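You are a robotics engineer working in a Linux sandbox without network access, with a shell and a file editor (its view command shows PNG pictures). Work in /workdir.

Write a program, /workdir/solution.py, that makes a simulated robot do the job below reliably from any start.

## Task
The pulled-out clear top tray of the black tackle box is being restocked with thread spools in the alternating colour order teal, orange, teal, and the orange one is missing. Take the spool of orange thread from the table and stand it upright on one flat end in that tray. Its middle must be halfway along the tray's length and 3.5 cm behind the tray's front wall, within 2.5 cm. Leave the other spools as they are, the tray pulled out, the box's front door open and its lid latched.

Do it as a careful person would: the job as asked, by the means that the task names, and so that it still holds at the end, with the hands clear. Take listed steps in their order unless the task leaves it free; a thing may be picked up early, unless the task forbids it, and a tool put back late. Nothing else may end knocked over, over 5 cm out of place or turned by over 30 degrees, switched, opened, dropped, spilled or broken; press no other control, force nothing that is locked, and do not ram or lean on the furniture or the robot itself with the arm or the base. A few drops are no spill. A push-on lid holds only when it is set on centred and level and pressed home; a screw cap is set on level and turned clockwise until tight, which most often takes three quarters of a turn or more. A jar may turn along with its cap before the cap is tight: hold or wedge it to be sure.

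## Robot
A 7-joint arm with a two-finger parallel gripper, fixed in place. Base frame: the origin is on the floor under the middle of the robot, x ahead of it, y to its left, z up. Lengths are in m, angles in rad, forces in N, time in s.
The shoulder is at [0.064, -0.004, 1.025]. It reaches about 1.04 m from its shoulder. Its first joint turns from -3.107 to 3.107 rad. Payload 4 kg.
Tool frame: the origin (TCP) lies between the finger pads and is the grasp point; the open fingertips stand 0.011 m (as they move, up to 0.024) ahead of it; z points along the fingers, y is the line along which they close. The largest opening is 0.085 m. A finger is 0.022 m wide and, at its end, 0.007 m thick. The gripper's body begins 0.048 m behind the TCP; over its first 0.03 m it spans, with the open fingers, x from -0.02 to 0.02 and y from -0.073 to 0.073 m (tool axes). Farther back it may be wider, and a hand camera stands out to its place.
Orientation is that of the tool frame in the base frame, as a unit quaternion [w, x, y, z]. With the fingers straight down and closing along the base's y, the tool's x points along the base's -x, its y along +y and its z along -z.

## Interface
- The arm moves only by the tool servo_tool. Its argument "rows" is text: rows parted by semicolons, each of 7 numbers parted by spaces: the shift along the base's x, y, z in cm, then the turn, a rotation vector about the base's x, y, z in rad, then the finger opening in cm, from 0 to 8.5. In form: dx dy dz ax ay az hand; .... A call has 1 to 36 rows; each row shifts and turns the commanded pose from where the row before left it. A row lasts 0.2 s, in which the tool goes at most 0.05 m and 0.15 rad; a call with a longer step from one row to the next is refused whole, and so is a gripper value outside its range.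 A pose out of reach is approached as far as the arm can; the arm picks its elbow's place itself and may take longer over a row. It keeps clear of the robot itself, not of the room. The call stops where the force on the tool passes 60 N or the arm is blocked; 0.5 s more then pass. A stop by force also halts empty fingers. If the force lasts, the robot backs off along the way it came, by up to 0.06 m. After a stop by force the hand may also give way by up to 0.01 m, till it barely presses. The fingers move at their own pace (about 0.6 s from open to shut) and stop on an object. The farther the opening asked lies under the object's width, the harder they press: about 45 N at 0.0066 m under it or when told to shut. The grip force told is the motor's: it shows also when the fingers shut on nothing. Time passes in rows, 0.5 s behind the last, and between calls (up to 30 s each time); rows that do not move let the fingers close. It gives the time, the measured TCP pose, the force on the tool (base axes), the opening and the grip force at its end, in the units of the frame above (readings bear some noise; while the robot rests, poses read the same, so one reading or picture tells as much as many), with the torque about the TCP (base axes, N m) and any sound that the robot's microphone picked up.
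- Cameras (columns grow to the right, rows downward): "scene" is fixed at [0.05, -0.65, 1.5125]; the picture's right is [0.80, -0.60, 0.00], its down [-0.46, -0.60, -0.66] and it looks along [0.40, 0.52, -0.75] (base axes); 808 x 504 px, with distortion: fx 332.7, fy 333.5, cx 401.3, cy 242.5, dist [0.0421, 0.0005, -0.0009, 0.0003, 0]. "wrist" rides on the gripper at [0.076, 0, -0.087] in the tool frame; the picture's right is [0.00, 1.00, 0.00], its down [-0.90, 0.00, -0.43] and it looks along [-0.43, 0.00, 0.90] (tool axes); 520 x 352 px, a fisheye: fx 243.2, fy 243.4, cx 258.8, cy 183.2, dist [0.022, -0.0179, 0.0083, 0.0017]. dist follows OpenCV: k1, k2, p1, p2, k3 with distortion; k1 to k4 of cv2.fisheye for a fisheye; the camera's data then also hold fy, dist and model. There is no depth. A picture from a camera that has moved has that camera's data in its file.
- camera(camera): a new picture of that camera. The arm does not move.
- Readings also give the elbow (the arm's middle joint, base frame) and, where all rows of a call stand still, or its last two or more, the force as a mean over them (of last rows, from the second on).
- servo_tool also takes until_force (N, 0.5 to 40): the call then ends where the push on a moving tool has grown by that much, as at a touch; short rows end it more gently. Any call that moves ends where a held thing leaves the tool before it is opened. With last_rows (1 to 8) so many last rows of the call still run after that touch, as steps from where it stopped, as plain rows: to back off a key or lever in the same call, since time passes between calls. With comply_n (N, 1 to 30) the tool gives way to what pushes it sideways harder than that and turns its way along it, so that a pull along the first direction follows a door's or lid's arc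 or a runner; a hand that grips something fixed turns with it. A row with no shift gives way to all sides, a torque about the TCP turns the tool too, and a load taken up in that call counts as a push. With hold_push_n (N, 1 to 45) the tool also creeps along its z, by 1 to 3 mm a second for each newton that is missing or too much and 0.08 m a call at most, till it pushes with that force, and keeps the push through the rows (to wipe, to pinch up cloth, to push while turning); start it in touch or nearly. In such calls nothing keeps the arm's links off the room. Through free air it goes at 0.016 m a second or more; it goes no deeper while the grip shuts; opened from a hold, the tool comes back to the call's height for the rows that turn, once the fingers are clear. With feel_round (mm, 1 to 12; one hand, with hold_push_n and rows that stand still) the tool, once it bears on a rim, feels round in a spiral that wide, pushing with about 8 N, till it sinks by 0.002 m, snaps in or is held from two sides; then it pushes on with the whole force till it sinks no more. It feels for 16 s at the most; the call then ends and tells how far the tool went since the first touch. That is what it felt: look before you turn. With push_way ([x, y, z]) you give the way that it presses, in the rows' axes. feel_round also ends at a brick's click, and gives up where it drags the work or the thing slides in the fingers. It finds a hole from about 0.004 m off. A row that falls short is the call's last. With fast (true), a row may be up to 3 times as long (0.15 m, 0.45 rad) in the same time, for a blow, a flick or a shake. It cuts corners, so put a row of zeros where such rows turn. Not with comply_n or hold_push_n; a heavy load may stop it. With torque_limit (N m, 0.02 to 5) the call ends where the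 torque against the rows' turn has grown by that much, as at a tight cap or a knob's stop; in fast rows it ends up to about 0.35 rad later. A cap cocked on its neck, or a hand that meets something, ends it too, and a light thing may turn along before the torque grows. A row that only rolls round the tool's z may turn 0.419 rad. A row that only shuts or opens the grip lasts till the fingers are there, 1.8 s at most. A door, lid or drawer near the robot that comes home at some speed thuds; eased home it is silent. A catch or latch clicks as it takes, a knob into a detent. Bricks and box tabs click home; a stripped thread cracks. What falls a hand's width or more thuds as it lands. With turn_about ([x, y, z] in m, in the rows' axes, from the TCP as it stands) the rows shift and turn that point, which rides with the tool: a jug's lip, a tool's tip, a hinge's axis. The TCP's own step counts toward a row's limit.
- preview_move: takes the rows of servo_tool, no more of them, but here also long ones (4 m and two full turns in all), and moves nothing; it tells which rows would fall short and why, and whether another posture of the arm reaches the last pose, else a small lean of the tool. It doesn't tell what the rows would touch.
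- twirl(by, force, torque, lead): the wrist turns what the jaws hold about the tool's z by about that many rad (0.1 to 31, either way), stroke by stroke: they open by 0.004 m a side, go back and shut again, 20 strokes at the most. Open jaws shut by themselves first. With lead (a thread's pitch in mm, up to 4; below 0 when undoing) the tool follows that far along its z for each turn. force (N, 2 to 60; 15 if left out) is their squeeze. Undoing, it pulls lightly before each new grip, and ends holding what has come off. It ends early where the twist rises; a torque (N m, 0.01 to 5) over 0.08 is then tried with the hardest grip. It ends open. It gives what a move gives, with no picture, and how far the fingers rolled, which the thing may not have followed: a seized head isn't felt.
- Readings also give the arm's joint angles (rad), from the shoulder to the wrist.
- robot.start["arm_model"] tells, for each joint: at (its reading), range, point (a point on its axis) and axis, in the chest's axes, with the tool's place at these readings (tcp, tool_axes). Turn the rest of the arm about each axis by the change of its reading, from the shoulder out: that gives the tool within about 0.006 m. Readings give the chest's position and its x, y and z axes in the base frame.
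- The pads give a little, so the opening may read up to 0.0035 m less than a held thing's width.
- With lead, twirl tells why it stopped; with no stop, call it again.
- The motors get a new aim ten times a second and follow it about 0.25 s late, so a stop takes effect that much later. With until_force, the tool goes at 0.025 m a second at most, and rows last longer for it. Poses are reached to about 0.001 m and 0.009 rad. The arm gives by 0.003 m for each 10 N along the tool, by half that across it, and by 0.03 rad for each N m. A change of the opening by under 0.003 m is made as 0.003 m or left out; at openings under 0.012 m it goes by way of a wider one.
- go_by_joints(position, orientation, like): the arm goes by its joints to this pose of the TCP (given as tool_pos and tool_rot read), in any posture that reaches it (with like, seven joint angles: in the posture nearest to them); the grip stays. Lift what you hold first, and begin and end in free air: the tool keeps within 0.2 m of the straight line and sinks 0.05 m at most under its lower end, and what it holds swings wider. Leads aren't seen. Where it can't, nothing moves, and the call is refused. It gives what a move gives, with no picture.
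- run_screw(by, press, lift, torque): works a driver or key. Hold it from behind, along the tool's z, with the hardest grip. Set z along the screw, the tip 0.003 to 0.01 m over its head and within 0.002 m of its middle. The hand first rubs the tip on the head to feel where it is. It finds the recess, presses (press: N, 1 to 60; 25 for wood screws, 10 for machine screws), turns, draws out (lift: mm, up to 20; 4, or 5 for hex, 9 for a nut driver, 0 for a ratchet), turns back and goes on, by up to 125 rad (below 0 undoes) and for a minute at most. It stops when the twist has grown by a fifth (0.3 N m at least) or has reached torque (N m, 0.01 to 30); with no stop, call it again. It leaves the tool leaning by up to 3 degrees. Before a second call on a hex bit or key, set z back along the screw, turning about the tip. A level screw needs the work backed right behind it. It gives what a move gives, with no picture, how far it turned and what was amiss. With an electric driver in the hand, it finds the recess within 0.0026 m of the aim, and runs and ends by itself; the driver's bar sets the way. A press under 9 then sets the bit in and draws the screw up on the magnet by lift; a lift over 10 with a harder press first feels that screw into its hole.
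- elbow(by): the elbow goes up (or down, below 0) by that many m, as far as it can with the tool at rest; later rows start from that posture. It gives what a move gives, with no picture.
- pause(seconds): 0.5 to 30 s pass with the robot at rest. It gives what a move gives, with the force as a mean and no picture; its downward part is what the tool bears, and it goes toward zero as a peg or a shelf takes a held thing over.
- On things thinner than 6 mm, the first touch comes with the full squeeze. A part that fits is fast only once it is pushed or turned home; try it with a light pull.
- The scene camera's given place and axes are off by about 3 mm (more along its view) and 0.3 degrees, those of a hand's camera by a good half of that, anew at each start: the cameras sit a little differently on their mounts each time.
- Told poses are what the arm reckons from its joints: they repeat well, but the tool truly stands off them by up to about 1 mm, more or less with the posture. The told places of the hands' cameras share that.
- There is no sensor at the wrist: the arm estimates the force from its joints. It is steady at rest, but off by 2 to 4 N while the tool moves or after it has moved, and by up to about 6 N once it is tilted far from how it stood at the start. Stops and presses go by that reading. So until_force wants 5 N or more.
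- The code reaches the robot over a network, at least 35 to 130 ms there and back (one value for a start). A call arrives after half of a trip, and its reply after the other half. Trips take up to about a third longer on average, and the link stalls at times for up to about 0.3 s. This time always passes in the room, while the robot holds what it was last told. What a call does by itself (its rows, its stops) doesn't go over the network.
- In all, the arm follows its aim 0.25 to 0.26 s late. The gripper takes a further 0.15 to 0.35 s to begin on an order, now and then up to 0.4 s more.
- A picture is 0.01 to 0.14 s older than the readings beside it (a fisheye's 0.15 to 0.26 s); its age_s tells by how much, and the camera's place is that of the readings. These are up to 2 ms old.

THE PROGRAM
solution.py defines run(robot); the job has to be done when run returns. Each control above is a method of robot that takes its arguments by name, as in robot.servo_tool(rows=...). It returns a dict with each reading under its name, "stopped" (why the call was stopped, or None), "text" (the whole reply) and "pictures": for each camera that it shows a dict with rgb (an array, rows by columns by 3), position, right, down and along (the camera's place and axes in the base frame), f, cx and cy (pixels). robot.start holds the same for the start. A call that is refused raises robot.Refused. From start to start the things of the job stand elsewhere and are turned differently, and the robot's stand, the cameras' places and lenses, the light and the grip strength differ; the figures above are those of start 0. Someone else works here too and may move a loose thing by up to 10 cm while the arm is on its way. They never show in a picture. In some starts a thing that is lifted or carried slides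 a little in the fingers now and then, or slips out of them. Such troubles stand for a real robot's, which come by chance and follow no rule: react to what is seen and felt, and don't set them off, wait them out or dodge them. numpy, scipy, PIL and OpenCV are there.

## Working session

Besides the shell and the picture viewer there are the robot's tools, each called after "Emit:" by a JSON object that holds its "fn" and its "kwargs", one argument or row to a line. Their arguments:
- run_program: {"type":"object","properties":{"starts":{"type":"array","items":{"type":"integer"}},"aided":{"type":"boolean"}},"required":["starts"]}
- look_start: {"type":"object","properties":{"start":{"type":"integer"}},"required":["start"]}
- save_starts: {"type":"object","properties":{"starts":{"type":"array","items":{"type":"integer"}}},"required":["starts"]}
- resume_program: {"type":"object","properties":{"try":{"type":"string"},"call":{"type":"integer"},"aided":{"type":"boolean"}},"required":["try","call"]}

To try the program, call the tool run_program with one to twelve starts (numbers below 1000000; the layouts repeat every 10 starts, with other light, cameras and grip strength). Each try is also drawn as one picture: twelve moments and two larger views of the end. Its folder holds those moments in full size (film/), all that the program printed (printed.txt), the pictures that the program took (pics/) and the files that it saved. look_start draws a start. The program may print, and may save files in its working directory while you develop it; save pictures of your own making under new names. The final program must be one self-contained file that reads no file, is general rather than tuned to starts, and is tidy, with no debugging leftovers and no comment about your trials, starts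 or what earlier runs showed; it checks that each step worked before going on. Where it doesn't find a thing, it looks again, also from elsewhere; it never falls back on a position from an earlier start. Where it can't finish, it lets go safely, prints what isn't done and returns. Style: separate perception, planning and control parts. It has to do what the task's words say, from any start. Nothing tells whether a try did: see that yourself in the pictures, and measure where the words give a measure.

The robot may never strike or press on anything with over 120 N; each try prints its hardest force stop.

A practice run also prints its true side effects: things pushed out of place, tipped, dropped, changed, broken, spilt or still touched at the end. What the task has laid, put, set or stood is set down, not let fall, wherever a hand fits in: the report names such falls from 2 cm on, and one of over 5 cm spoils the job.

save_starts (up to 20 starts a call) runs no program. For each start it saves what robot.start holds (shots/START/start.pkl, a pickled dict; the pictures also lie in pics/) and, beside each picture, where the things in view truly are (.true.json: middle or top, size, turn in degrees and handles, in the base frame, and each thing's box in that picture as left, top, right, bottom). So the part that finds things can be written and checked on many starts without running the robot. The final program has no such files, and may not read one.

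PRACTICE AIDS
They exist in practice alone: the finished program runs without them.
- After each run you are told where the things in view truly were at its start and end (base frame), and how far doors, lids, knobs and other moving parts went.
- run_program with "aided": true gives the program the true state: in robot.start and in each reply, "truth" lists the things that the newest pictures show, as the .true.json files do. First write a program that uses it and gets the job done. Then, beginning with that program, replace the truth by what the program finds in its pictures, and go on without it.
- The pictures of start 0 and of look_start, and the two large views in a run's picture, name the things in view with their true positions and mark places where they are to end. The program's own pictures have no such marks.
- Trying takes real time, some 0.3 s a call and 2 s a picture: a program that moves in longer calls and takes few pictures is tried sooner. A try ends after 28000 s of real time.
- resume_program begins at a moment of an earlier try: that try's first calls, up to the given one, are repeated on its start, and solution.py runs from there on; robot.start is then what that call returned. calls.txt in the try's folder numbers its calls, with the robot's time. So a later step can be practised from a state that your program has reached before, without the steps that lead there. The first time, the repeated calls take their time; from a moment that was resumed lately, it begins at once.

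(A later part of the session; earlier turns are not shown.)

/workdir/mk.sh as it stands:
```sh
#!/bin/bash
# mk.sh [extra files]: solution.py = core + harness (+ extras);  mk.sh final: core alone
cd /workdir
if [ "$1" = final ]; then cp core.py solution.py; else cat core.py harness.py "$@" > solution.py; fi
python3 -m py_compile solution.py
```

```bash
cd /workdir && grep -v "^look\|^drift" runs/017_start11/trace.txt | cut -c1-215 | head -120; grep -n -i "force\|stop" runs/017_start11/calls.txt | head
```

```text
move [P([0.75, -0.079, 1.12] h-172 l-61)] -> None @P([0.75, -0.079, 1.12] h-172 l-61) t=296.7 F=[-2.3, 1.2, -3.0] o=0.0851 q=[-1.0, 1.0, -1.6, 1.6, -1.5, -0.7, 2.3] 0.0s
unfold [P([0.4, 0.0, 1.12] h0 l20)] -> None @P([0.4, -0.0, 1.12] h0 l20) t=309.0 F=[0.2, 1.3, -2.2] o=0.0851 q=[1.6, 0.5, 2.4, 1.9, 2.5, -1.4, 0.8] 0.0s
fit_tray  -> T([0.8481, -0.0653, 0.8661] h6.7 m0.86)  0.2s
move [P([0.641, -0.09, 1.056] h7 l30), 0.035] -> None @P([0.64, -0.09, 1.056] h7 l30) t=312.3 F=[-1.2, 1.1, -3.0] o=0.0851 q=[0.5, 0.6, 1.3, 1.6, 2.2, -1.1, 1.0] 0.0s
fit_tray  -> T([0.8641, -0.0687, 0.8596] h7.8 m0.83)  0.4s
move [P([0.746, -0.085, 1.0] h8 l20), 0.035] -> None @P([0.747, -0.085, 0.999] h8 l20) t=314.5 F=[-1.6, 0.2, -2.5] o=0.0851 q=[0.3, 0.9, 1.1, 1.0, 2.1, -1.4, 0.8] 0.0s
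fit_tray  -> T([0.863, -0.0688, 0.8605] h7.7 m0.80)  0.3s
move [P([0.467, -0.122, 1.081] h8 l15), 0.035] -> None @P([0.466, -0.122, 1.081] h8 l16) t=317.6 F=[-0.8, 1.9, -1.7] o=0.0851 q=[0.8, 0.3, 1.6, 1.7, 2.6, -1.3, 1.0] 0.0s
spool_sightings  -> [S([0.665, -0.0084, 0.763] ax[0.97, 0.21, -0.1] t84 m0.84), S([0.3803, -0.2325, 0.7634] ax[-0.07, 0.96, -0.29] t73 m0.72), S([0.4025, -0.2306, 0.7639] ax[-0.04, 0.97, -0.25] t76 m0.58), S([0.8669
spool_sightings  -> [S([0.6657, -0.0035, 0.7631] ax[0.95, 0.32, -0.06] t87 m0.81), S([0.3197, -0.4677, 0.7637] ax[0.97, 0.01, 0.23] t77 m0.58), S([0.3197, -0.4677, 0.7637] ax[0.97, 0.01, 0.24] t76 m0.57), S([0.3603,
move [P([0.636, 0.001, 0.853] h-17 l10), 0.035] -> None @P([0.636, 0.001, 0.853] h-18 l10) t=322.6 F=[-0.1, -0.1, -1.9] o=0.0851 q=[0.6, 1.0, 1.2, 1.5, 2.1, -1.2, 0.4] 0.0s
move [P([0.64, -0.025, 0.853] h33 l10), 0.035] -> None @P([0.641, -0.024, 0.853] h33 l10) t=325.4 F=[-0.9, 0.2, -2.0] o=0.0851 q=[0.4, 0.9, 1.0, 1.5, 2.2, -1.1, 1.3] 0.0s
spool_sightings  -> [S([0.6678, -0.0074, 0.7638] ax[0.99, 0.17, -0.0] t90 m0.96)]  0.3s
spool_sightings  -> [S([0.6671, -0.0092, 0.7638] ax[0.98, 0.18, 0.01] t90 m0.96)]  0.2s
resting_spool  -> S([0.6653, -0.0088, 0.7663] ax[0.98, 0.19, 0.0] t90 m0.94)  0.4s
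inspect [S([0.665, -0.0084, 0.763] ax[0.97, 0.21, -0.1] t84 m0.84)] -> S([0.6653, -0.0088, 0.7663] ax[0.98, 0.19, 0.0] t90 m0.94)  1.0s
grasp  -> [P([0.656, -0.011, 0.781] h11 l33) o0.062, [P([0.628, -0.016, 0.826] h11 l33)]]  1.5s
set_grip [0.062] -> None @P([0.64, -0.024, 0.853] h33 l10) t=329.2 F=[-0.9, 0.2, -2.0] o=0.0623 q=[0.4, 0.9, 1.0, 1.5, 2.2, -1.1, 1.3] 0.0s
move [P([0.628, -0.016, 0.826] h11 l33), 0.035] -> None @P([0.627, -0.017, 0.827] h11 l33) t=331.2 F=[-1.8, 2.2, -1.9] o=0.0623 q=[0.4, 0.8, 0.8, 2.0, 1.4, -0.7, 1.8] 0.0s
feel_towards [P([0.66, -0.009, 0.781] h11 l33), 0.005] -> False @P([0.66, -0.009, 0.781] h11 l33) t=334.3 F=[-2.8, 0.2, -1.4] o=0.0623 q=[0.4, 0.9, 0.8, 1.9, 1.3, -0.7, 1.9] 0.0s
set_grip [0.0] -> None @P([0.66, -0.009, 0.781] h11 l33) t=336.3 F=[-2.8, 0.2, -1.4] o=0.0315 q=[0.4, 0.9, 0.8, 1.9, 1.3, -0.7, 1.9] 0.0s
move [P([0.66, -0.009, 0.826] h11 l33), 0.02] -> None @P([0.66, -0.01, 0.826] h11 l33) t=337.7 F=[-2.1, 0.6, -3.7] o=0.0315 q=[0.4, 0.8, 0.8, 1.9, 1.5, -0.7, 1.7] 0.0s
held_spool  -> S([0.0005, 0.0, 0.0167] ax[-0.84, -0.0, 0.55] t57 m0.00)  0.0s
release_in_tray  -> None  0.0s
release_on_table  -> [P([0.613, -0.014, 0.776] h-180 l-50), [P([0.66, -0.01, 0.826] h11 l33), P([0.66, -0.01, 0.876] h11 l33), P([0.613, -0.014, 0.876] h-180 l-50), P([0.613, -0.014, 0.821] h-180 l-50)]]  0.2s
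move [P([0.66, -0.01, 0.876] h11 l33), 0.02] -> None @P([0.66, -0.01, 0.876] h11 l33) t=339.6 F=[-2.0, 1.5, -3.2] o=0.0315 q=[0.5, 0.7, 0.9, 1.9, 1.7, -0.7, 1.5] 0.0s
set_grip [0.0] -> None @P([0.642, -0.011, 0.876] h-59 l3) t=343.6 F=[0.2, -0.9, -1.7] o=0.0 q=[0.5, 1.1, 1.3, 1.3, 2.2, -1.4, -0.4] 0.0s
move RAISED the spool slipped out of the fingers
set_grip [0.085] -> None @P([0.642, -0.011, 0.876] h-59 l3) t=345.3 F=[0.2, -0.9, -1.8] o=0.0851 q=[0.5, 1.1, 1.3, 1.3, 2.2, -1.4, -0.4] 0.0s
move [P([0.656, -0.097, 1.051] h8 l30), 0.035] -> None @P([0.656, -0.097, 1.051] h8 l30) t=348.7 F=[-1.9, 2.1, -3.2] o=0.0851 q=[0.4, 0.6, 1.1, 1.5, 2.2, -1.1, 1.0] 0.0s
fit_tray  -> T([0.8644, -0.0676, 0.8627] h7.2 m0.86)  0.2s
move [P([0.746, -0.083, 1.003] h7 l20), 0.035] -> None @P([0.746, -0.083, 1.002] h7 l20) t=350.6 F=[-1.1, 1.0, -1.8] o=0.0851 q=[0.2, 0.9, 1.0, 1.0, 2.2, -1.3, 0.7] 0.0s
fit_tray  -> T([0.863, -0.0678, 0.8641] h7.2 m0.81)  0.2s
move [P([0.466, -0.118, 1.084] h7 l15), 0.035] -> None @P([0.466, -0.118, 1.084] h7 l15) t=353.6 F=[-1.1, 1.5, -2.9] o=0.0851 q=[0.8, 0.2, 1.4, 1.7, 2.7, -1.2, 0.9] 0.0s
spool_sightings  -> [S([0.6216, 0.0336, 0.7665] ax[-0.09, 0.98, -0.15] t82 m0.86), S([0.3759, -0.2286, 0.7671] ax[0.07, -0.97, 0.23] t76 m0.69), S([0.8588, -0.3209, 0.7671] ax[-0.34, 0.1, 0.93] t21 m0.72), S([0.4032
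spool_sightings  -> [S([0.6245, 0.0384, 0.7667] ax[-0.22, 0.96, -0.18] t80 m0.80), S([0.3191, -0.468, 0.7672] ax[0.97, 0.01, 0.24] t76 m0.57), S([0.3194, -0.468, 0.7672] ax[0.97, 0.02, 0.26] t75 m0.57), S([0.3597, -
move [P([0.593, 0.043, 0.856] h-18 l10), 0.035] -> None @P([0.593, 0.043, 0.857] h-18 l10) t=358.5 F=[-1.3, 0.5, -0.8] o=0.0851 q=[0.8, 0.9, 1.2, 1.7, 2.2, -1.0, 0.3] 0.0s
move [P([0.596, 0.018, 0.856] h32 l10), 0.035] -> None @P([0.597, 0.018, 0.857] h32 l10) t=361.3 F=[-0.9, 0.8, -1.2] o=0.0851 q=[0.5, 0.8, 0.9, 1.6, 2.3, -1.0, 1.3] 0.0s
spool_sightings  -> [S([0.6232, 0.0346, 0.7661] ax[-0.12, 0.99, -0.05] t87 m0.96)]  0.2s
spool_sightings  -> [S([0.6225, 0.0353, 0.7664] ax[-0.2, 0.98, 0.03] t88 m0.97)]  0.2s
resting_spool  -> S([0.6214, 0.0346, 0.7689] ax[-0.16, 0.99, 0.0] t90 m0.94)  0.4s
inspect [S([0.6216, 0.0336, 0.7665] ax[-0.09, 0.98, -0.15] t82 m0.86)] -> S([0.6214, 0.0346, 0.7689] ax[-0.16, 0.99, 0.0] t90 m0.94)  0.8s
grasp  -> [P([0.623, 0.026, 0.784] h99 l33) o0.062, [P([0.627, -0.003, 0.829] h99 l33)]]  1.9s
set_grip [0.062] -> None @P([0.597, 0.018, 0.858] h32 l10) t=365.4 F=[-0.7, 0.9, -1.1] o=0.0623 q=[0.5, 0.8, 0.9, 1.6, 2.3, -1.0, 1.3] 0.0s
move [P([0.627, -0.003, 0.829] h99 l33), 0.035] -> None @P([0.627, -0.003, 0.829] h99 l33) t=368.8 F=[-2.5, 0.3, -1.2] o=0.0623 q=[-0.1, 1.0, 0.4, 1.2, 2.3, -1.5, 2.4] 0.0s
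feel_towards [P([0.625, 0.029, 0.784] h99 l33), 0.005] -> False @P([0.625, 0.029, 0.783] h99 l33) t=371.7 F=[-1.3, 0.0, -0.2] o=0.0623 q=[-0.0, 1.1, 0.4, 1.2, 2.2, -1.4, 2.4] 0.0s
set_grip [0.0] -> None @P([0.625, 0.029, 0.784] h99 l33) t=373.5 F=[-1.4, 0.5, -1.1] o=0.0319 q=[-0.0, 1.1, 0.4, 1.2, 2.2, -1.4, 2.4] 0.0s
move [P([0.625, 0.029, 0.829] h99 l33), 0.02] -> None @P([0.626, 0.029, 0.829] h99 l33) t=374.9 F=[-2.2, 0.6, -1.6] o=0.0319 q=[-0.0, 1.0, 0.4, 1.2, 2.3, -1.4, 2.4] 0.0s
held_spool  -> S([0.0005, 0.0, 0.0176] ax[-0.84, 0.0, 0.55] t57 m0.00)  0.0s
release_in_tray  -> None  0.0s
release_on_table  -> [P([0.612, -0.014, 0.776] h-180 l-50), [P([0.626, 0.029, 0.829] h99 l33), P([0.626, 0.029, 0.879] h99 l33), P([0.612, -0.014, 0.879] h-180 l-50), P([0.612, -0.014, 0.821] h-180 l-50)]]  0.2s
move [P([0.626, 0.029, 0.879] h99 l33), 0.02] -> None @P([0.626, 0.029, 0.88] h99 l33) t=376.7 F=[-2.5, -0.4, -0.3] o=0.0319 q=[-0.0, 0.9, 0.4, 1.2, 2.3, -1.5, 2.3] 0.0s
set_grip [0.0] -> None @P([0.613, -0.011, 0.879] h-162 l-45) t=388.2 F=[-2.2, 3.1, -1.7] o=0.0 q=[0.6, 0.9, 1.2, 2.2, 1.2, -1.2, -1.1] 0.0s
move RAISED the spool slipped out of the fingers
set_grip [0.085] -> None @P([0.613, -0.011, 0.879] h-162 l-45) t=389.8 F=[-2.1, 3.0, -1.7] o=0.0851 q=[0.6, 0.9, 1.2, 2.2, 1.2, -1.2, -1.1] 0.0s
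move [P([0.656, -0.094, 1.054] h7 l30), 0.035] -> None @P([0.656, -0.093, 1.054] h7 l30) t=397.3 F=[-1.9, 0.6, -2.4] o=0.0851 q=[0.4, 0.5, 1.0, 1.5, 2.3, -1.0, 0.9] 0.0s
fit_tray  -> T([0.8642, -0.0686, 0.8631] h6.8 m0.88)  0.2s
move [P([0.746, -0.083, 1.003] h7 l20), 0.035] -> None @P([0.746, -0.083, 1.002] h7 l20) t=399.0 F=[-2.3, 1.5, -2.4] o=0.0851 q=[0.2, 0.8, 0.9, 1.0, 2.3, -1.3, 0.7] 0.0s
fit_tray  -> T([0.8623, -0.0658, 0.862] h7.7 m0.82)  0.2s
move [P([0.466, -0.119, 1.082] h8 l15), 0.035] -> None @P([0.466, -0.119, 1.082] h8 l15) t=402.1 F=[-0.6, 0.7, -1.3] o=0.0851 q=[0.6, 0.2, 1.2, 1.7, 2.8, -1.2, 0.8] 0.0s
spool_sightings  -> [S([0.4908, -0.084, 0.7642] ax[0.4, 0.91, -0.14] t82 m0.88), S([0.4038, -0.2285, 0.7653] ax[-0.06, 0.97, -0.25] t76 m0.62), S([0.3771, -0.2319, 0.7649] ax[0.02, -0.93, 0.37] t68 m0.67), S([0.3903
spool_sightings  -> [S([0.492, -0.0786, 0.7645] ax[0.39, 0.92, -0.08] t85 m0.84), S([0.3964, -0.5069, 0.7646] ax[0.99, 0.08, 0.15] t81 m0.61), S([0.3196, -0.4677, 0.7651] ax[0.97, 0.01, 0.24] t76 m0.57), S([0.3197, 
move [P([0.462, -0.075, 0.854] h-17 l10), 0.035] -> None @P([0.462, -0.076, 0.854] h-17 l10) t=406.6 F=[-0.5, -0.3, -0.3] o=0.0851 q=[0.5, 0.6, 1.0, 2.1, 2.3, -0.7, 0.7] 0.0s
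move [P([0.466, -0.1, 0.854] h33 l10), 0.035] -> None @P([0.466, -0.1, 0.855] h33 l10) t=409.3 F=[-0.9, 1.4, -1.5] o=0.0851 q=[0.1, 0.5, 0.7, 2.0, 2.4, -0.7, 1.6] 0.0s
spool_sightings  -> [S([0.4937, -0.0806, 0.7644] ax[0.37, 0.93, -0.0] t90 m0.95), S([0.8276, -0.2587, 0.7643] ax[-0.89, 0.44, 0.12] t83 m0.61)]  0.6s
spool_sightings  -> [S([0.492, -0.0838, 0.7644] ax[0.41, 0.91, -0.05] t87 m0.96)]  0.9s
resting_spool  -> S([0.4906, -0.083, 0.7677] ax[0.4, 0.92, 0.0] t90 m0.91)  0.4s
inspect [S([0.4908, -0.084, 0.7642] ax[0.4, 0.91, -0.14] t82 m0.88)] -> S([0.4906, -0.083, 0.7677] ax[0.4, 0.92, 0.0] t90 m0.91)  2.0s
grasp  -> [P([0.494, -0.075, 0.783] h-113 l33) o0.062, [P([0.506, -0.048, 0.828] h-113 l33)]]  2.2s
set_grip [0.062] -> None @P([0.466, -0.1, 0.855] h33 l10) t=414.8 F=[-0.9, 1.2, -1.6] o=0.0623 q=[0.1, 0.5, 0.7, 2.0, 2.4, -0.7, 1.6] 0.0s
move [P([0.506, -0.048, 0.828] h-113 l33), 0.035] -> None @P([0.505, -0.048, 0.828] h-113 l33) t=420.8 F=[0.8, -0.9, 0.7] o=0.0623 q=[0.9, 1.3, 1.5, 1.6, 2.4, -1.4, -1.3] 0.0s
feel_towards [P([0.492, -0.075, 0.783] h-113 l33), 0.005] -> False @P([0.491, -0.074, 0.782] h-113 l33) t=423.7 F=[1.1, 0.4, 0.3] o=0.0623 q=[0.9, 1.4, 1.5, 1.7, 2.3, -1.2, -1.3] 0.0s
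set_grip [0.0] -> None @P([0.492, -0.074, 0.782] h-113 l33) t=425.7 F=[1.1, 0.4, 0.4] o=0.0319 q=[0.9, 1.4, 1.5, 1.7, 2.3, -1.2, -1.3] 0.0s
move [P([0.492, -0.074, 0.828] h-113 l33), 0.02] -> None @P([0.492, -0.075, 0.827] h-113 l33) t=427.1 F=[0.9, -0.3, -0.9] o=0.0319 q=[0.9, 1.3, 1.5, 1.7, 2.4, -1.3, -1.3] 0.0s
held_spool  -> S([0.0, 0.0, 0.0176] ax[0.84, 0.0, -0.54] t57 m0.00)  0.0s
release_in_tray  -> None  0.0s
release_on_table  -> [P([0.612, -0.014, 0.777] h-180 l-50), [P([0.492, -0.075, 0.827] h-113 l33), P([0.492, -0.075, 0.877] h-113 l33), P([0.612, -0.014, 0.877] h-180 l-50), P([0.612, -0.014, 0.822] h-180 l-50)]]  0.
move [P([0.492, -0.075, 0.877] h-113 l33), 0.02] -> None @P([0.492, -0.074, 0.878] h-113 l33) t=428.9 F=[1.1, 0.6, -0.9] o=0.0319 q=[0.9, 1.3, 1.6, 1.6, 2.4, -1.4, -1.3] 0.0s
move [P([0.612, -0.014, 0.877] h-180 l-50), 0.02] -> None @P([0.611, -0.014, 0.877] h-180 l-50) t=433.4 F=[-1.7, 1.9, -2.2] o=0.0319 q=[0.8, 1.1, 1.4, 2.3, 0.9, -1.2, -1.3] 0.0s
move [P([0.612, -0.014, 0.822] h-180 l-50), 0.02] -> None @P([0.612, -0.014, 0.822] h-180 l-50) t=434.8 F=[-0.9, 1.3, -2.1] o=0.0319 q=[0.8, 1.2, 1.3, 2.3, 0.7, -1.3, -1.3] 0.0s
move [P([0.612, -0.014, 0.791] h-180 l-50), 0.02] -> None @P([0.613, -0.013, 0.791] h-180 l-50) t=436.0 F=[-1.3, 1.7, -2.7] o=0.0319 q=[0.8, 1.3, 1.2, 2.3, 0.6, -1.3, -1.3] 0.0s
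feel_towards [P([0.612, -0.014, 0.765] h-180 l-50), 0.002] -> True @P([0.612, -0.014, 0.778] h-180 l-50) t=438.6 F=[-1.3, 1.2, -1.0] o=0.0319 q=[0.7, 1.4, 1.2, 2.3, 0.6, -1.3, -1.3] 0.0s
set_grip [0.052] -> None @P([0.612, -0.014, 0.777] h-180 l-50) t=439.7 F=[-1.0, 0.9, -1.6] o=0.0524 q=[0.7, 1.4, 1.2, 2.3, 0.6, -1.3, -1.3] 0.0s
move [P([0.553, -0.014, 0.827] h-180 l-50), 0.02] -> None @P([0.553, -0.014, 0.828] h-180 l-50) t=441.3 F=[-1.4, 2.0, -4.0] o=0.0524 q=[0.8, 1.2, 1.3, 2.5, 0.7, -1.4, -1.2] 0.0s
set_grip [0.085] -> None @P([0.553, -0.014, 0.828] h-180 l-50) t=442.5 F=[-1.4, 1.9, -4.0] o=0.0851 q=[0.8, 1.2, 1.3, 2.5, 0.7, -1.4, -1.2] 0.0s
move [P([0.655, -0.094, 1.052] h8 l30), 0.035] -> None @P([0.656, -0.093, 1.053] h8 l30) t=451.3 F=[-1.7, 0.5, -2.5] o=0.0851 q=[0.5, 0.6, 1.3, 1.5, 2.1, -1.2, 1.1] 0.0s
fit_tray  -> T([0.8638, -0.0684, 0.8634] h6.7 m0.86)  0.2s
move [P([0.746, -0.082, 1.003] h7 l20), 0.035] -> None @P([0.745, -0.083, 1.002] h7 l20) t=453.1 F=[-2.4, 1.5, -1.8] o=0.0851 q=[0.3, 0.9, 1.2, 1.0, 2.1, -1.4, 0.8] 0.0s
fit_tray  -> T([0.8633, -0.0682, 0.8634] h6.9 m0.81)  0.2s
move [P([0.598, -0.005, 0.856] h-18 l10), 0.035] -> None @P([0.598, -0.005, 0.856] h-18 l10) t=455.6 F=[1.0, 0.7, -0.8] o=0.0851 q=[0.7, 1.0, 1.3, 1.7, 2.0, -1.2, 0.5] 0.0s
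move [P([0.601, -0.03, 0.856] h32 l10), 0.035] -> None @P([0.6, -0.031, 0.857] h32 l10) t=458.4 F=[-0.1, 1.0, -2.5] o=0.0851 q=[0.5, 0.9, 1.1, 1.6, 2.1, -1.2, 1.5] 0.0s
spool_sightings  -> [S([0.6226, -0.0179, 0.7663] ax[-0.02, -0.0, 1.0] t1 m0.93)]  0.4s
spool_sightings  -> [S([0.6211, -0.0184, 0.7663] ax[-0.02, 0.01, 1.0] t2 m0.93)]  0.3s
resting_spool  -> S([0.6215, -0.018, 0.7668] ax[0.0, 0.0, 1.0] t0 m0.86)  0.5s
inspect [S([0.6261, -0.0144, 0.7662] ax[0.0, 0.0, 1.0] t0 m0.00)] -> S([0.6215, -0.018, 0.7668] ax[0.0, 0.0, 1.0] t0 m0.86)  1.2s
grasp  -> [P([0.615, -0.019, 0.785] h7 l25) o0.062, [P([0.594, -0.021, 0.83] h7 l25)]]  1.4s
set_grip [0.062] -> None @P([0.6, -0.031, 0.857] h32 l10) t=462.3 F=[-0.2, 1.0, -2.4] o=0.0623 q=[0.5, 0.9, 1.1, 1.6, 2.1, -1.2, 1.5] 0.0s
move [P([0.594, -0.021, 0.83] h7 l25), 0.035] -> None @P([0.594, -0.021, 0.829] h7 l25) t=464.3 F=[-1.5, 0.5, -2.4] o=0.0623 q=[0.6, 0.8, 1.1, 2.0, 1.6, -0.8, 1.5] 0.0s
feel_towards [P([0.616, -0.019, 0.785] h7 l25), 0.005] -> False @P([0.616, -0.019, 0.785] h7 l25) t=467.0 F=[-1.0, 1.5, -0.8] o=0.0623 q=[0.6, 1.0, 1.0, 2.0, 1.5, -0.8, 1.5] 0.0s
set_grip [0.0] -> None @P([0.616, -0.018, 0.785] h7 l25) t=469.0 F=[-1.1, 1.5, -0.7] o=0.0319 q=[0.6, 1.0, 1.0, 2.0, 1.5, -0.8, 1.5] 0.0s
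move [P([0.616, -0.018, 0.83] h7 l25), 0.02] -> None @P([0.616, -0.018, 0.83] h7 l25) t=470.4 F=[-0.7, 0.3, -3.6] o=0.0319 q=[0.6, 0.9, 1.1, 1.9, 1.7, -0.8, 1.4] 0.0s
held_spool  -> S([0.0028, -0.0026, 0.0208] ax[-0.42, 0.0, -0.91] t25 m0.00)  0.1s
release_in_tray  -> P([0.818, -0.071, 0.896] h7 l25)  0.0s
move [P([0.679, -0.088, 0.941] h7 l25), 0.02] -> None @P([0.678, -0.089, 0.941] h7 l25) t=473.1 F=[-1.2, 0.3, -2.0] o=0.0319 q=[0.4, 0.8, 1.2, 1.6, 2.0, -1.1, 1.1] 0.0s
held_spool  -> S([0.0031, -0.0017, 0.0211] ax[-0.42, -0.0, -0.91] t25 m0.00)  0.1s
release_in_tray  -> P([0.818, -0.072, 0.897] h7 l25)  0.0s
move [P([0.818, -0.072, 0.942] h7 l25), 0.02] -> None @P([0.818, -0.072, 0.943] h7 l25) t=475.6 F=[-2.3, 0.7, -2.7] o=0.0304 q=[0.2, 1.1, 1.1, 0.9, 2.0, -1.2, 0.7] 0.0s
held_spool  -> S([0.0031, -0.0019, 0.021] ax[-0.42, 0.0, -0.91] t25 m0.00)  0.1s
release_in_tray  -> P([0.818, -0.072, 0.897] h7 l25)  0.0s
shows_outline  -> True  0.0s
move [P([0.818, -0.072, 0.911] h7 l25), 0.02] -> None @P([0.819, -0.072, 0.91] h7 l25) t=477.0 F=[-1.8, 0.5, -1.4] o=0.0304 q=[0.2, 1.1, 1.1, 1.0, 1.9, -1.2, 0.8] 0.0s
feel_towards [P([0.818, -0.072, 0.885] h7 l25), 0.002] -> True @P([0.819, -0.072, 0.895] h7 l25) t=479.7 F=[-1.4, 1.4, 0.1] o=0.0304 q=[0.2, 1.1, 1.1, 1.0, 1.9, -1.2, 0.8] 0.0s
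set_grip [0.052] -> None @P([0.819, -0.072, 0.895] h7 l25) t=480.7 F=[-1.8, 1.3, -0.8] o=0.0524 q=[0.2, 1.1, 1.1, 1.0, 1.9, -1.2, 0.8] 0.0s
move [P([0.796, -0.075, 0.945] h7 l25), 0.02] -> None @P([0.796, -0.075, 0.945] h7 l25) t=482.1 F=[-0.1, -0.4, -1.5] o=0.0524 q=[0.3, 1.0, 1.1, 1.0, 2.0, -1.2, 0.8] 0.0s
set_grip [0.085] -> None @P([0.796, -0.075, 0.945] h7 l25) t=483.4 F=[-0.1, -0.3, -1.5] o=0.0851 q=[0.3, 1.0, 1.1, 1.0, 2.0, -1.2, 0.8] 0.0s
move [P([0.656, -0.093, 1.053] h7 l30), 0.035] -> None @P([0.656, -0.093, 1.054] h7 l30) t=485.5 F=[-1.8, 0.6, -1.8] o=0.0851 q=[0.5, 0.6, 1.3, 1.5, 2.1, -1.1, 1.0] 0.0s
fit_tray  -> T([0.8644, -0.069, 0.8626] h6.8 m0.84)  0.2s
move [P([0.746, -0.083, 1.003] h7 l20), 0.035] -> None @P([0.746, -0.083, 1.002] h7 l20) t=487.4 F=[-1.5, 0.7, -1.2] o=0.0851 q=[0.3, 0.9, 1.2, 1.0, 2.1, -1.4, 0.8] 0.0s
fit_tray  -> T([0.8635, -0.0682, 0.8634] h7.1 m0.79)  0.2s
move [P([0.797, -0.064, 0.965] h-18 l10), 0.035] -> None @P([0.797, -0.064, 0.965] h-18 l10) t=489.8 F=[-0.5, 0.8, -1.7] o=0.0851 q=[0.1, 1.2, 1.2, 0.3, 2.1, -1.7, -0.1] 0.0s
```

View /workdir/runs/017_start11/film.png

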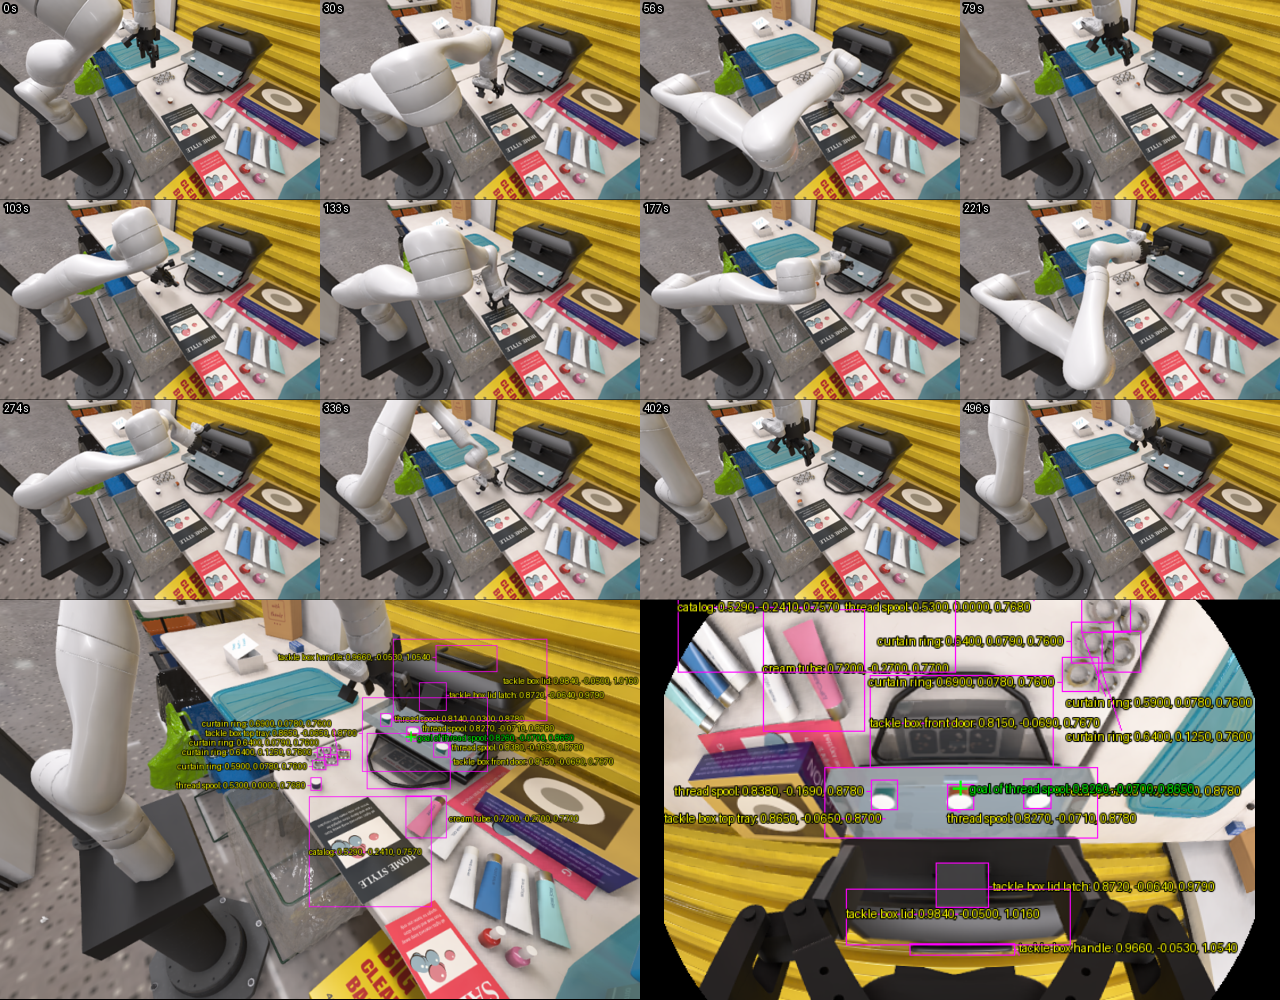

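```bash
cd /workdir && grep -v "^look" runs/018_start15/trace.txt | cut -c1-200 | head -60
```

```text
move [P([0.75, -0.019, 1.12] h18 l30)] -> None @P([0.75, -0.018, 1.12] h18 l29) t=260.5 F=[0.9, 2.5, 1.0] o=0.0848 q=[-0.5, 0.7, -0.9, 0.9, -2.7, -1.2, 0.1] 0.0s
unfold [P([0.4, 0.0, 1.12] h0 l20)] -> None @P([0.4, -0.0, 1.12] h0 l20) t=276.1 F=[1.9, 0.1, 2.2] o=0.0848 q=[1.6, 0.5, 2.4, 1.9, 2.5, -1.4, 0.8] 0.0s
fit_tray  -> T([0.8389, -0.0077, 0.8755] h7.0 m0.87)  0.1s
move [P([0.631, -0.033, 1.065] h7 l30), 0.035] -> None @P([0.632, -0.032, 1.066] h7 l30) t=279.0 F=[-2.2, -0.9, 2.5] o=0.0848 q=[0.7, 0.6, 1.4, 1.6, 2.2, -1.1, 0.9] 0.0s
fit_tray  -> T([0.86, -0.0153, 0.865] h7.8 m0.84)  0.4s
move [P([0.742, -0.031, 1.005] h8 l20), 0.035] -> None @P([0.742, -0.032, 1.004] h7 l20) t=281.1 F=[1.2, -1.1, 2.1] o=0.0848 q=[0.4, 0.9, 1.2, 1.1, 2.1, -1.3, 0.7] 0.0s
fit_tray  -> T([0.8644, -0.014, 0.864] h7.7 m0.81)  0.3s
move [P([0.468, -0.068, 1.084] h8 l15), 0.035] -> None @P([0.468, -0.068, 1.084] h8 l15) t=284.3 F=[0.3, 1.0, 0.1] o=0.0848 q=[1.0, 0.4, 1.7, 1.7, 2.6, -1.3, 0.9] 0.0s
spool_sightings  -> [S([0.6893, 0.0744, 0.7666] ax[-0.11, -0.06, 0.99] t7 m0.84), S([0.4063, -0.4528, 0.7663] ax[-0.17, 0.99, 0.05] t87 m0.64), S([0.4176, -0.176, 0.767] ax[-0.11, 0.97, -0.21] t78 m0.
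spool_sightings  -> [S([0.6889, 0.0723, 0.7667] ax[-0.12, 0.08, 0.99] t8 m0.85), S([0.343, -0.0531, 0.7674] ax[0.03, 0.75, -0.66] t49 m0.81), S([0.3433, -0.058, 0.7674] ax[-0.09, -0.52, 0.85] t32 m0.7
move [P([0.66, 0.081, 0.857] h-17 l10), 0.035] -> None @P([0.66, 0.082, 0.857] h-17 l10) t=289.2 F=[1.1, 1.0, 0.7] o=0.0848 q=[0.8, 1.1, 1.3, 1.4, 2.1, -1.2, 0.2] 0.0s
move [P([0.664, 0.056, 0.857] h33 l10), 0.035] -> None @P([0.663, 0.056, 0.857] h33 l10) t=292.0 F=[0.8, 1.9, 1.2] o=0.0848 q=[0.6, 1.0, 1.1, 1.4, 2.1, -1.2, 1.2] 0.0s
spool_sightings  -> [S([0.6894, 0.0755, 0.767] ax[-0.02, -0.01, 1.0] t1 m0.89)]  0.2s
spool_sightings  -> [S([0.6904, 0.0734, 0.7671] ax[-0.02, 0.01, 1.0] t1 m0.94)]  0.3s
drift  -> [0.0007, 0.0, -0.0]  0.0s
drift  -> [-0.0002, 0.0002, -0.0]  0.0s
resting_spool  -> S([0.6875, 0.074, 0.7714] ax[0.0, 0.0, 1.0] t0 m0.86)  0.5s
inspect [S([0.6889, 0.0723, 0.7667] ax[-0.12, 0.08, 0.99] t8 m0.85)] -> S([0.6875, 0.074, 0.7714] ax[0.0, 0.0, 1.0] t0 m0.86)  1.2s
grasp  -> [P([0.685, 0.08, 0.789] h-67 l25) o0.062, [P([0.677, 0.099, 0.834] h-67 l25)]]  1.1s
set_grip [0.062] -> None @P([0.663, 0.056, 0.857] h33 l10) t=295.5 F=[0.9, 2.0, 1.1] o=0.062 q=[0.6, 1.0, 1.1, 1.4, 2.1, -1.2, 1.2] 0.0s
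move [P([0.677, 0.099, 0.834] h-67 l25), 0.035] -> None @P([0.678, 0.099, 0.835] h-67 l25) t=299.9 F=[-0.3, -0.3, 2.1] o=0.062 q=[0.9, 1.3, 1.5, 1.2, 2.2, -1.3, -0.9] 0.0s
drift  -> [0.0006, 0.0012, -0.0]  0.0s
feel_towards [P([0.685, 0.081, 0.789] h-67 l25), 0.005] -> False @P([0.686, 0.081, 0.79] h-67 l25) t=302.6 F=[0.2, 0.9, 1.9] o=0.062 q=[0.9, 1.4, 1.5, 1.2, 2.1, -1.3, -0.9] 0.0s
drift  -> [0.0005, -0.0007, -0.0]  0.0s
set_grip [0.0] -> None @P([0.686, 0.081, 0.79] h-67 l25) t=304.4 F=[0.2, 0.9, 2.0] o=0.0308 q=[0.9, 1.4, 1.5, 1.2, 2.1, -1.3, -0.9] 0.0s
move [P([0.686, 0.081, 0.835] h-67 l25), 0.02] -> None @P([0.686, 0.081, 0.835] h-67 l25) t=305.9 F=[0.3, 0.0, 2.4] o=0.0308 q=[0.9, 1.3, 1.5, 1.2, 2.1, -1.3, -0.9] 0.0s
held_spool  -> S([0.0029, -0.001, 0.0209] ax[-0.42, -0.0, -0.91] t25 m0.00)  0.1s
release_in_tray  -> P([0.819, -0.019, 0.897] h8 l25)  0.0s
move [P([0.681, -0.038, 0.942] h8 l25), 0.02] -> None @P([0.68, -0.038, 0.942] h8 l25) t=309.7 F=[0.1, 0.7, 0.5] o=0.0308 q=[0.5, 0.8, 1.2, 1.6, 2.0, -1.0, 1.0] 0.0s
held_spool  -> S([0.004, -0.0001, 0.0217] ax[-0.42, -0.0, -0.91] t25 m0.00)  0.1s
release_in_tray  -> P([0.82, -0.02, 0.898] h8 l25)  0.0s
move [P([0.82, -0.02, 0.943] h8 l25), 0.02] -> None @P([0.82, -0.02, 0.943] h8 l25) t=312.3 F=[0.3, 1.3, 1.9] o=0.0308 q=[0.3, 1.0, 1.1, 0.9, 2.0, -1.2, 0.7] 0.0s
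held_spool  -> S([0.0044, 0.0005, 0.022] ax[-0.42, -0.0, -0.91] t25 m0.00)  0.1s
release_in_tray  -> P([0.821, -0.02, 0.899] h8 l25)  0.0s
shows_outline  -> True  0.0s
move [P([0.821, -0.02, 0.913] h8 l25), 0.02] -> None @P([0.82, -0.021, 0.913] h8 l25) t=313.7 F=[1.0, 1.1, 1.4] o=0.0308 q=[0.3, 1.1, 1.1, 1.0, 2.0, -1.2, 0.7] 0.0s
feel_towards [P([0.821, -0.02, 0.887] h8 l25), 0.002] -> True @P([0.821, -0.021, 0.9] h8 l25) t=316.5 F=[-0.2, 1.5, 1.5] o=0.0308 q=[0.3, 1.1, 1.1, 1.0, 2.0, -1.1, 0.7] 0.0s
set_grip [0.052] -> None @P([0.821, -0.021, 0.9] h8 l25) t=317.7 F=[0.0, 1.6, 1.2] o=0.0524 q=[0.3, 1.1, 1.1, 1.0, 2.0, -1.1, 0.7] 0.0s
move [P([0.798, -0.024, 0.95] h8 l25), 0.02] -> None @P([0.797, -0.024, 0.95] h7 l25) t=319.1 F=[-0.9, 1.1, 0.6] o=0.0524 q=[0.4, 1.0, 1.1, 1.1, 2.0, -1.2, 0.7] 0.0s
set_grip [0.085] -> None @P([0.797, -0.024, 0.95] h7 l25) t=320.4 F=[-0.8, 1.2, 0.5] o=0.0852 q=[0.4, 1.0, 1.1, 1.1, 2.0, -1.2, 0.7] 0.0s
move [P([0.657, -0.042, 1.054] h8 l30), 0.035] -> None @P([0.657, -0.043, 1.054] h8 l30) t=322.5 F=[-0.5, 2.5, 0.6] o=0.0852 q=[0.6, 0.6, 1.3, 1.5, 2.1, -1.1, 1.0] 0.0s
fit_tray  -> T([0.8662, -0.0161, 0.8659] h7.4 m0.85)  0.2s
move [P([0.748, -0.032, 1.006] h7 l20), 0.035] -> None @P([0.748, -0.031, 1.006] h7 l20) t=324.2 F=[0.7, 1.0, 0.2] o=0.0852 q=[0.4, 0.9, 1.2, 1.0, 2.1, -1.4, 0.7] 0.0s
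fit_tray  -> T([0.8657, -0.0156, 0.866] h7.2 m0.80)  0.2s
move [P([0.798, -0.011, 0.968] h-18 l10), 0.035] -> None @P([0.797, -0.011, 0.968] h-17 l10) t=326.6 F=[0.7, 0.8, 0.4] o=0.0852 q=[0.1, 1.2, 1.2, 0.3, 2.1, -1.7, -0.2] 0.0s
move [P([0.801, -0.036, 0.968] h32 l10), 0.035] -> None @P([0.799, -0.034, 0.968] h29 l10) t=329.9 F=[0.5, 2.0, 0.0] o=0.0852 q=[-0.1, 1.2, 1.1, 0.0, 1.9, -1.8, 0.6] 0.0s
spool_sightings  -> [S([0.8279, -0.0198, 0.8785] ax[-0.01, -0.01, 1.0] t1 m0.94)]  0.2s
spool_sightings  -> [S([0.8287, -0.0202, 0.8784] ax[-0.02, 0.01, 1.0] t2 m0.94)]  0.1s
drift  -> [0.0007, -0.0001, -0.0]  0.0s
drift  -> [-0.0001, 0.0002, -0.0]  0.0s
resting_spool  -> S([0.8278, -0.0201, 0.8793] ax[0.0, 0.0, 1.0] t0 m0.91)  0.4s
inspect [S([0.8262, -0.0197, 0.8782] ax[0.0, 0.0, 1.0] t0 m0.00)] -> S([0.8278, -0.0201, 0.8793] ax[0.0, 0.0, 1.0] t0 m0.91)  0.9s
move [P([0.658, -0.042, 1.056] h7 l30), 0.035] -> None @P([0.658, -0.043, 1.057] h7 l30) t=333.7 F=[-1.0, -0.2, 1.9] o=0.0852 q=[0.7, 0.7, 1.5, 1.5, 2.0, -1.2, 1.0] 0.0s
```

```bash
cd /workdir && cat > sc.py <<'E'
SEED=7; NDROPS=5
def SCENARIO(rng,k):
    return rng.uniform(-0.131,-0.122),rng.uniform(-0.035,0.035),-0.058,25,0
E
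./mk.sh sc.py drops.py
```

```text
(no output)
```

Emit:
{"fn": "run_program", "kwargs": {
  "starts": [0,15,4],
  "aided": true
}}

```text
start 0: the program ran to its end; ended at 754 s after 949 calls; force stops 0; side effects: spool tipped; picture: runs/019_start0/film.png
truly, at the start (base frame, m): thread spool middle [0.5, 0.0, 0.768], turned -90.0 degrees; tackle box top tray compartment top [0.812, 0.035, 0.865], turned -83.0 degrees; curtain ring middle [0.54, 0.225, 0.76], turned -90.0 degrees; curtain ring middle [0.54, 0.178, 0.76], turned -90.0 degrees; thread spool middle [0.48, 0.1, 0.768], turned -90.0 degrees; curtain ring middle [0.59, 0.225, 0.76], turned -90.0 degrees; curtain ring middle [0.59, 0.178, 0.76], turned -90.0 degrees; curtain ring middle [0.64, 0.225, 0.76], turned -90.0 degrees
truly, at the end (base frame, m): thread spool middle [0.774, 0.03, 0.878], turned 130.0 degrees; tackle box top tray compartment top [0.814, 0.035, 0.865], turned -83.0 degrees; tackle box lid latch middle [0.822, 0.036, 0.979], turned to 0.0 degrees (shut 0.0, open 90.0); thread spool middle [0.787, -0.069, 0.878], turned -90.0 degrees; thread spool middle [0.762, 0.13, 0.878], turned -90.0 degrees; tackle box top tray middle [0.814, 0.035, 0.87], slid to 0.118 (shut 0.0, open 0.12); tackle box handle middle [0.917, 0.047, 1.054], turned to -0.0 degrees (shut 0.0, open 90.0); thread spool middle [0.48, 0.1, 0.768], turned -90.0 degrees; tackle box front door middle [0.766, 0.031, 0.767], turned to 92.0 degrees (shut 0.0, open 92.0); tackle box lid middle [0.935, 0.05, 1.016], turned to -0.0 degrees (shut 0.0, open 100.0); cream tube middle [0.67, -0.17, 0.77], turned -165.0 degrees; curtain ring middle [0.59, 0.178, 0.76], turned -90.0 degrees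; curtain ring middle [0.64, 0.178, 0.76], turned -90.0 degrees; curtain ring middle [0.54, 0.178, 0.76], turned -90.0 degrees; curtain ring middle [0.59, 0.225, 0.76], turned -90.0 degrees; curtain ring middle [0.64, 0.225, 0.76], turned -90.0 degrees
truly, parts that move: tackle box lid latch turns from 0 (shut) to 90 (open) degrees: 0 at the start, 0 to 0 on the way, 0 at the end; tackle box top tray slides from 0 (shut) to 120 (open) mm: 120 at the start, 118 to 120 on the way, 118 at the end; tackle box handle turns from 0 (shut) to 90 (open) degrees: -0 at the start, -0 to -0 on the way, -0 at the end; tackle box front door turns from 0 (shut) to 92 (open) degrees: 92 at the start, 92 to 92 on the way, 92 at the end; tackle box lid turns from 0 (shut) to 100 (open) degrees: -0 at the start, -0 to -0 on the way, -0 at the end; tackle box middle tray slides from 0 (shut) to 120 (open) mm: 0 at the start, 0 to 0 on the way, 0 at the end; tackle box bottom tray slides from 0 (shut) to 120 (open) mm: 0 at the start, 0 to 0 on the way, 0 at the end
0 dropped uvw[-123, 18, -86] t38 y-89.0 -> OK 3 passes 116s [] uvw[-41, 0, 17] t0 y-92.0
1 dropped uvw[-124, -4, -89] t32 y-91.0 -> OK 3 passes 98s [] uvw[-43, 0, 15] t0 y-105.0
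2 setup: there is no room to take the spool
2 dropped uvw[-43, 1, 16] t0 y-105.0 -> OK 2 passes 96s [] uvw[-41, 1, 16] t0 y-104.0
3 dropped uvw[-123, -17, -86] t43 y-98.0 -> OK 3 passes 101s [] uvw[-39, 1, 17] t0 y-129.0
4 dropped uvw[-121, 17, -87] t55 y-115.0 -> OK 3 passes 124s [] uvw[-40, 3, 16] t180 y130.0

start 15: the program ran to its end; ended at 604 s after 695 calls; force stops 0; side effects: none; picture: runs/019_start15/film.png
truly, at the start (base frame, m): thread spool middle [0.55, -0.05, 0.768], turned -90.0 degrees; tackle box top tray compartment top [0.862, -0.015, 0.865], turned -83.0 degrees; thread spool middle [0.53, 0.05, 0.768], turned -90.0 degrees; curtain ring middle [0.59, 0.128, 0.76], turned -90.0 degrees; curtain ring middle [0.64, 0.128, 0.76], turned -90.0 degrees; catalog middle [0.535, -0.24, 0.757], turned -96.0 degrees; curtain ring middle [0.59, 0.175, 0.76], turned -90.0 degrees; curtain ring middle [0.64, 0.175, 0.76], turned -90.0 degrees; thread spool middle [0.81, 0.079, 0.878], turned -90.0 degrees; curtain ring middle [0.69, 0.128, 0.76], turned -90.0 degrees; tackle box lid latch middle [0.872, -0.014, 0.979], turned to 0.0 degrees (shut 0.0, open 90.0); curtain ring middle [0.69, 0.175, 0.76], turned -90.0 degrees; thread spool middle [0.834, -0.119, 0.878], turned -90.0 degrees; cream tube middle [0.719, -0.22, 0.77], turned -165.0 degrees; tackle box top tray middle [0.861, -0.015, 0.87], slid to 0.12 (shut 0.0, open 0.12)
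truly, at the end (base frame, m): thread spool middle [0.827, -0.022, 0.878], turned -105.0 degrees; tackle box top tray compartment top [0.863, -0.015, 0.865], turned -83.0 degrees; tackle box lid latch middle [0.872, -0.014, 0.979], turned to 0.0 degrees (shut 0.0, open 90.0); thread spool middle [0.835, -0.119, 0.878], turned -90.0 degrees; thread spool middle [0.811, 0.079, 0.878], turned -90.0 degrees; tackle box top tray middle [0.862, -0.015, 0.87], slid to 0.1192 (shut 0.0, open 0.12); tackle box handle middle [0.966, -0.003, 1.054], turned to -0.0 degrees (shut 0.0, open 90.0); thread spool middle [0.53, 0.05, 0.768], turned -90.0 degrees; tackle box front door middle [0.816, -0.02, 0.767], turned to 92.0 degrees (shut 0.0, open 92.0); tackle box lid middle [0.985, 0.0, 1.016], turned to -0.0 degrees (shut 0.0, open 100.0); curtain ring middle [0.64, 0.128, 0.76], turned -90.0 degrees; cream tube middle [0.719, -0.22, 0.77], turned -165.0 degrees; curtain ring middle [0.69, 0.128, 0.76], turned -90.0 degrees; curtain ring middle [0.59, 0.128, 0.76], turned -90.0 degrees; curtain ring middle [0.64, 0.175, 0.76], turned -90.0 degrees; curtain ring middle [0.69, 0.175, 0.76], turned -90.0 degrees
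truly, parts that move: tackle box lid latch turns from 0 (shut) to 90 (open) degrees: 0 at the start, 0 to 0 on the way, 0 at the end; tackle box top tray slides from 0 (shut) to 120 (open) mm: 120 at the start, 119.2 to 120 on the way, 119.2 at the end; tackle box handle turns from 0 (shut) to 90 (open) degrees: -0 at the start, -0 to -0 on the way, -0 at the end; tackle box front door turns from 0 (shut) to 92 (open) degrees: 92 at the start, 92 to 92 on the way, 92 at the end; tackle box lid turns from 0 (shut) to 100 (open) degrees: -0 at the start, -0 to -0 on the way, -0 at the end; tackle box middle tray slides from 0 (shut) to 120 (open) mm: 0 at the start, 0 to 0 on the way, 0 at the end; tackle box bottom tray slides from 0 (shut) to 120 (open) mm: 0 at the start, 0 to 0 on the way, 0 at the end
0 dropped uvw[-121, -5, -91] t27 y-96.0 -> OK 3 passes 88s [] uvw[-36, -2, 13] t0 y-105.0
1 dropped uvw[-124, -6, -91] t33 y-95.0 -> OK 3 passes 88s [] uvw[-37, -1, 12] t0 y-105.0
2 dropped uvw[-119, 25, -90] t27 y-105.0 -> OK 2 passes 70s [] uvw[-41, -1, 14] t0 y-100.0
3 dropped uvw[-119, 27, -91] t26 y-102.0 -> OK 3 passes 114s [] uvw[-36, -2, 13] t0 y-108.0
4 dropped uvw[-124, -11, -91] t32 y-94.0 -> OK 3 passes 90s [] uvw[-36, -2, 13] t0 y-105.0

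start 4: the program ran to its end; ended at 723 s after 726 calls; force stops 0; side effects: none; picture: runs/019_start4/film.png
truly, at the start (base frame, m): thread spool middle [0.55, -0.1, 0.768], turned -90.0 degrees; tackle box top tray compartment top [0.862, -0.065, 0.865], turned -83.0 degrees; catalog middle [0.535, -0.29, 0.757], turned -96.0 degrees; thread spool middle [0.53, 0.0, 0.768], turned -90.0 degrees
truly, at the end (base frame, m): thread spool middle [0.825, -0.07, 0.878], turned 72.0 degrees; tackle box top tray compartment top [0.864, -0.065, 0.865], turned -83.0 degrees; tackle box lid latch middle [0.872, -0.064, 0.979], turned to 0.0 degrees (shut 0.0, open 90.0); thread spool middle [0.836, -0.169, 0.878], turned -90.0 degrees; thread spool middle [0.812, 0.029, 0.878], turned -90.0 degrees; tackle box top tray middle [0.863, -0.065, 0.87], slid to 0.1181 (shut 0.0, open 0.12); tackle box handle middle [0.966, -0.053, 1.054], turned to -0.0 degrees (shut 0.0, open 90.0); thread spool middle [0.53, 0.0, 0.768], turned -90.0 degrees; tackle box front door middle [0.815, -0.069, 0.767], turned to 92.0 degrees (shut 0.0, open 92.0); tackle box lid middle [0.985, -0.05, 1.016], turned to -0.0 degrees (shut 0.0, open 100.0); curtain ring middle [0.64, 0.078, 0.76], turned -90.0 degrees; curtain ring middle [0.69, 0.078, 0.76], turned -90.0 degrees; cream tube middle [0.719, -0.27, 0.77], turned -165.0 degrees; curtain ring middle [0.59, 0.078, 0.76], turned -90.0 degrees; curtain ring middle [0.64, 0.125, 0.76], turned -90.0 degrees; curtain ring middle [0.69, 0.125, 0.76], turned -90.0 degrees
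truly, parts that move: tackle box lid latch turns from 0 (shut) to 90 (open) degrees: 0 at the start, 0 to 0 on the way, 0 at the end; tackle box top tray slides from 0 (shut) to 120 (open) mm: 120 at the start, 118.1 to 120 on the way, 118.1 at the end; tackle box handle turns from 0 (shut) to 90 (open) degrees: -0 at the start, -0 to -0 on the way, -0 at the end; tackle box front door turns from 0 (shut) to 92 (open) degrees: 92 at the start, 92 to 92 on the way, 92 at the end; tackle box lid turns from 0 (shut) to 100 (open) degrees: -0 at the start, -0 to -0 on the way, -0 at the end; tackle box middle tray slides from 0 (shut) to 120 (open) mm: 0 at the start, 0 to 0 on the way, 0 at the end; tackle box bottom tray slides from 0 (shut) to 120 (open) mm: 0 at the start, 0 to 0 on the way, 0 at the end
0 dropped uvw[-124, 22, -90] t31 y-86.0 -> OK 3 passes 96s [] uvw[-40, -1, 14] t0 y-113.0
1 dropped uvw[-120, 27, -90] t31 y-113.0 -> OK 3 passes 130s [] uvw[-41, 1, 14] t0 y-126.0
2 dropped uvw[-125, 30, -88] t39 y-122.0 -> OK 3 passes 150s [] uvw[-41, -2, 15] t0 y71.0
3 dropped uvw[-129, -16, -88] t33 y75.0 -> OK 3 passes 85s [] uvw[-42, -3, 15] t0 y69.0
4 dropped uvw[-126, 2, -90] t24 y68.0 -> OK 2 passes 112s [] uvw[-42, 0, 15] t0 y72.0
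```

```bash
cd /workdir && awk 'length>120{print NR": "$0}' core.py; python3 -m pyflakes core.py 2>&1 | head; python3 - <<'E'
import re,ast
s=open('core.py').read()
t=ast.parse(s)
names=[n.name for n in ast.walk(t) if isinstance(n,(ast.FunctionDef,ast.ClassDef))]+[x.id for n in t.body if isinstance(n,ast.Assign) for x in n.targets if isinstance(x,ast.Name)]
for n in sorted(set(names)):
    if len(re.findall(r'\b'+n+r'\b',s))<2 and not n.startswith('__'): print('unused',n)
E
```

```text
515:         step = np.linalg.norm(self.view.sample(self.view.tones, inner) - self.view.sample(self.view.tones, outer), axis=-1)
679:     fit = fit_spool(views, spool.centre + max(sunk, 0) * UP, tray.screens, axes=[spool.axis], slack=(0.05, 0.05, 0.0002))
787:     return pose.shifted(foot - [*spool.centre[:2], min(spool.bottom, gripper_boxes(2 * FLANGE_RADIUS).placed(pose).lowest)])
832:                  if all((self.clearances(boxes, pose) > needed).all() for pose in start.steps_through(stops, 0.015, 0.1)))
911:             gap = min(loaded_hand(held).placed(step).gap(self.tray.walls) for step in (pose, pose.shifted(CARRY_HEIGHT * UP)))
1052:             if np.linalg.norm(stop.position - here.position) > 0.003 or not np.allclose(stop.axes, here.axes, atol=0.02):
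1121:                 sightings += [spool_sightings(view, self.tray) for view in (self.look_from(pose), self.arm.look("scene"))]
python3.13: No module named pyflakes
```

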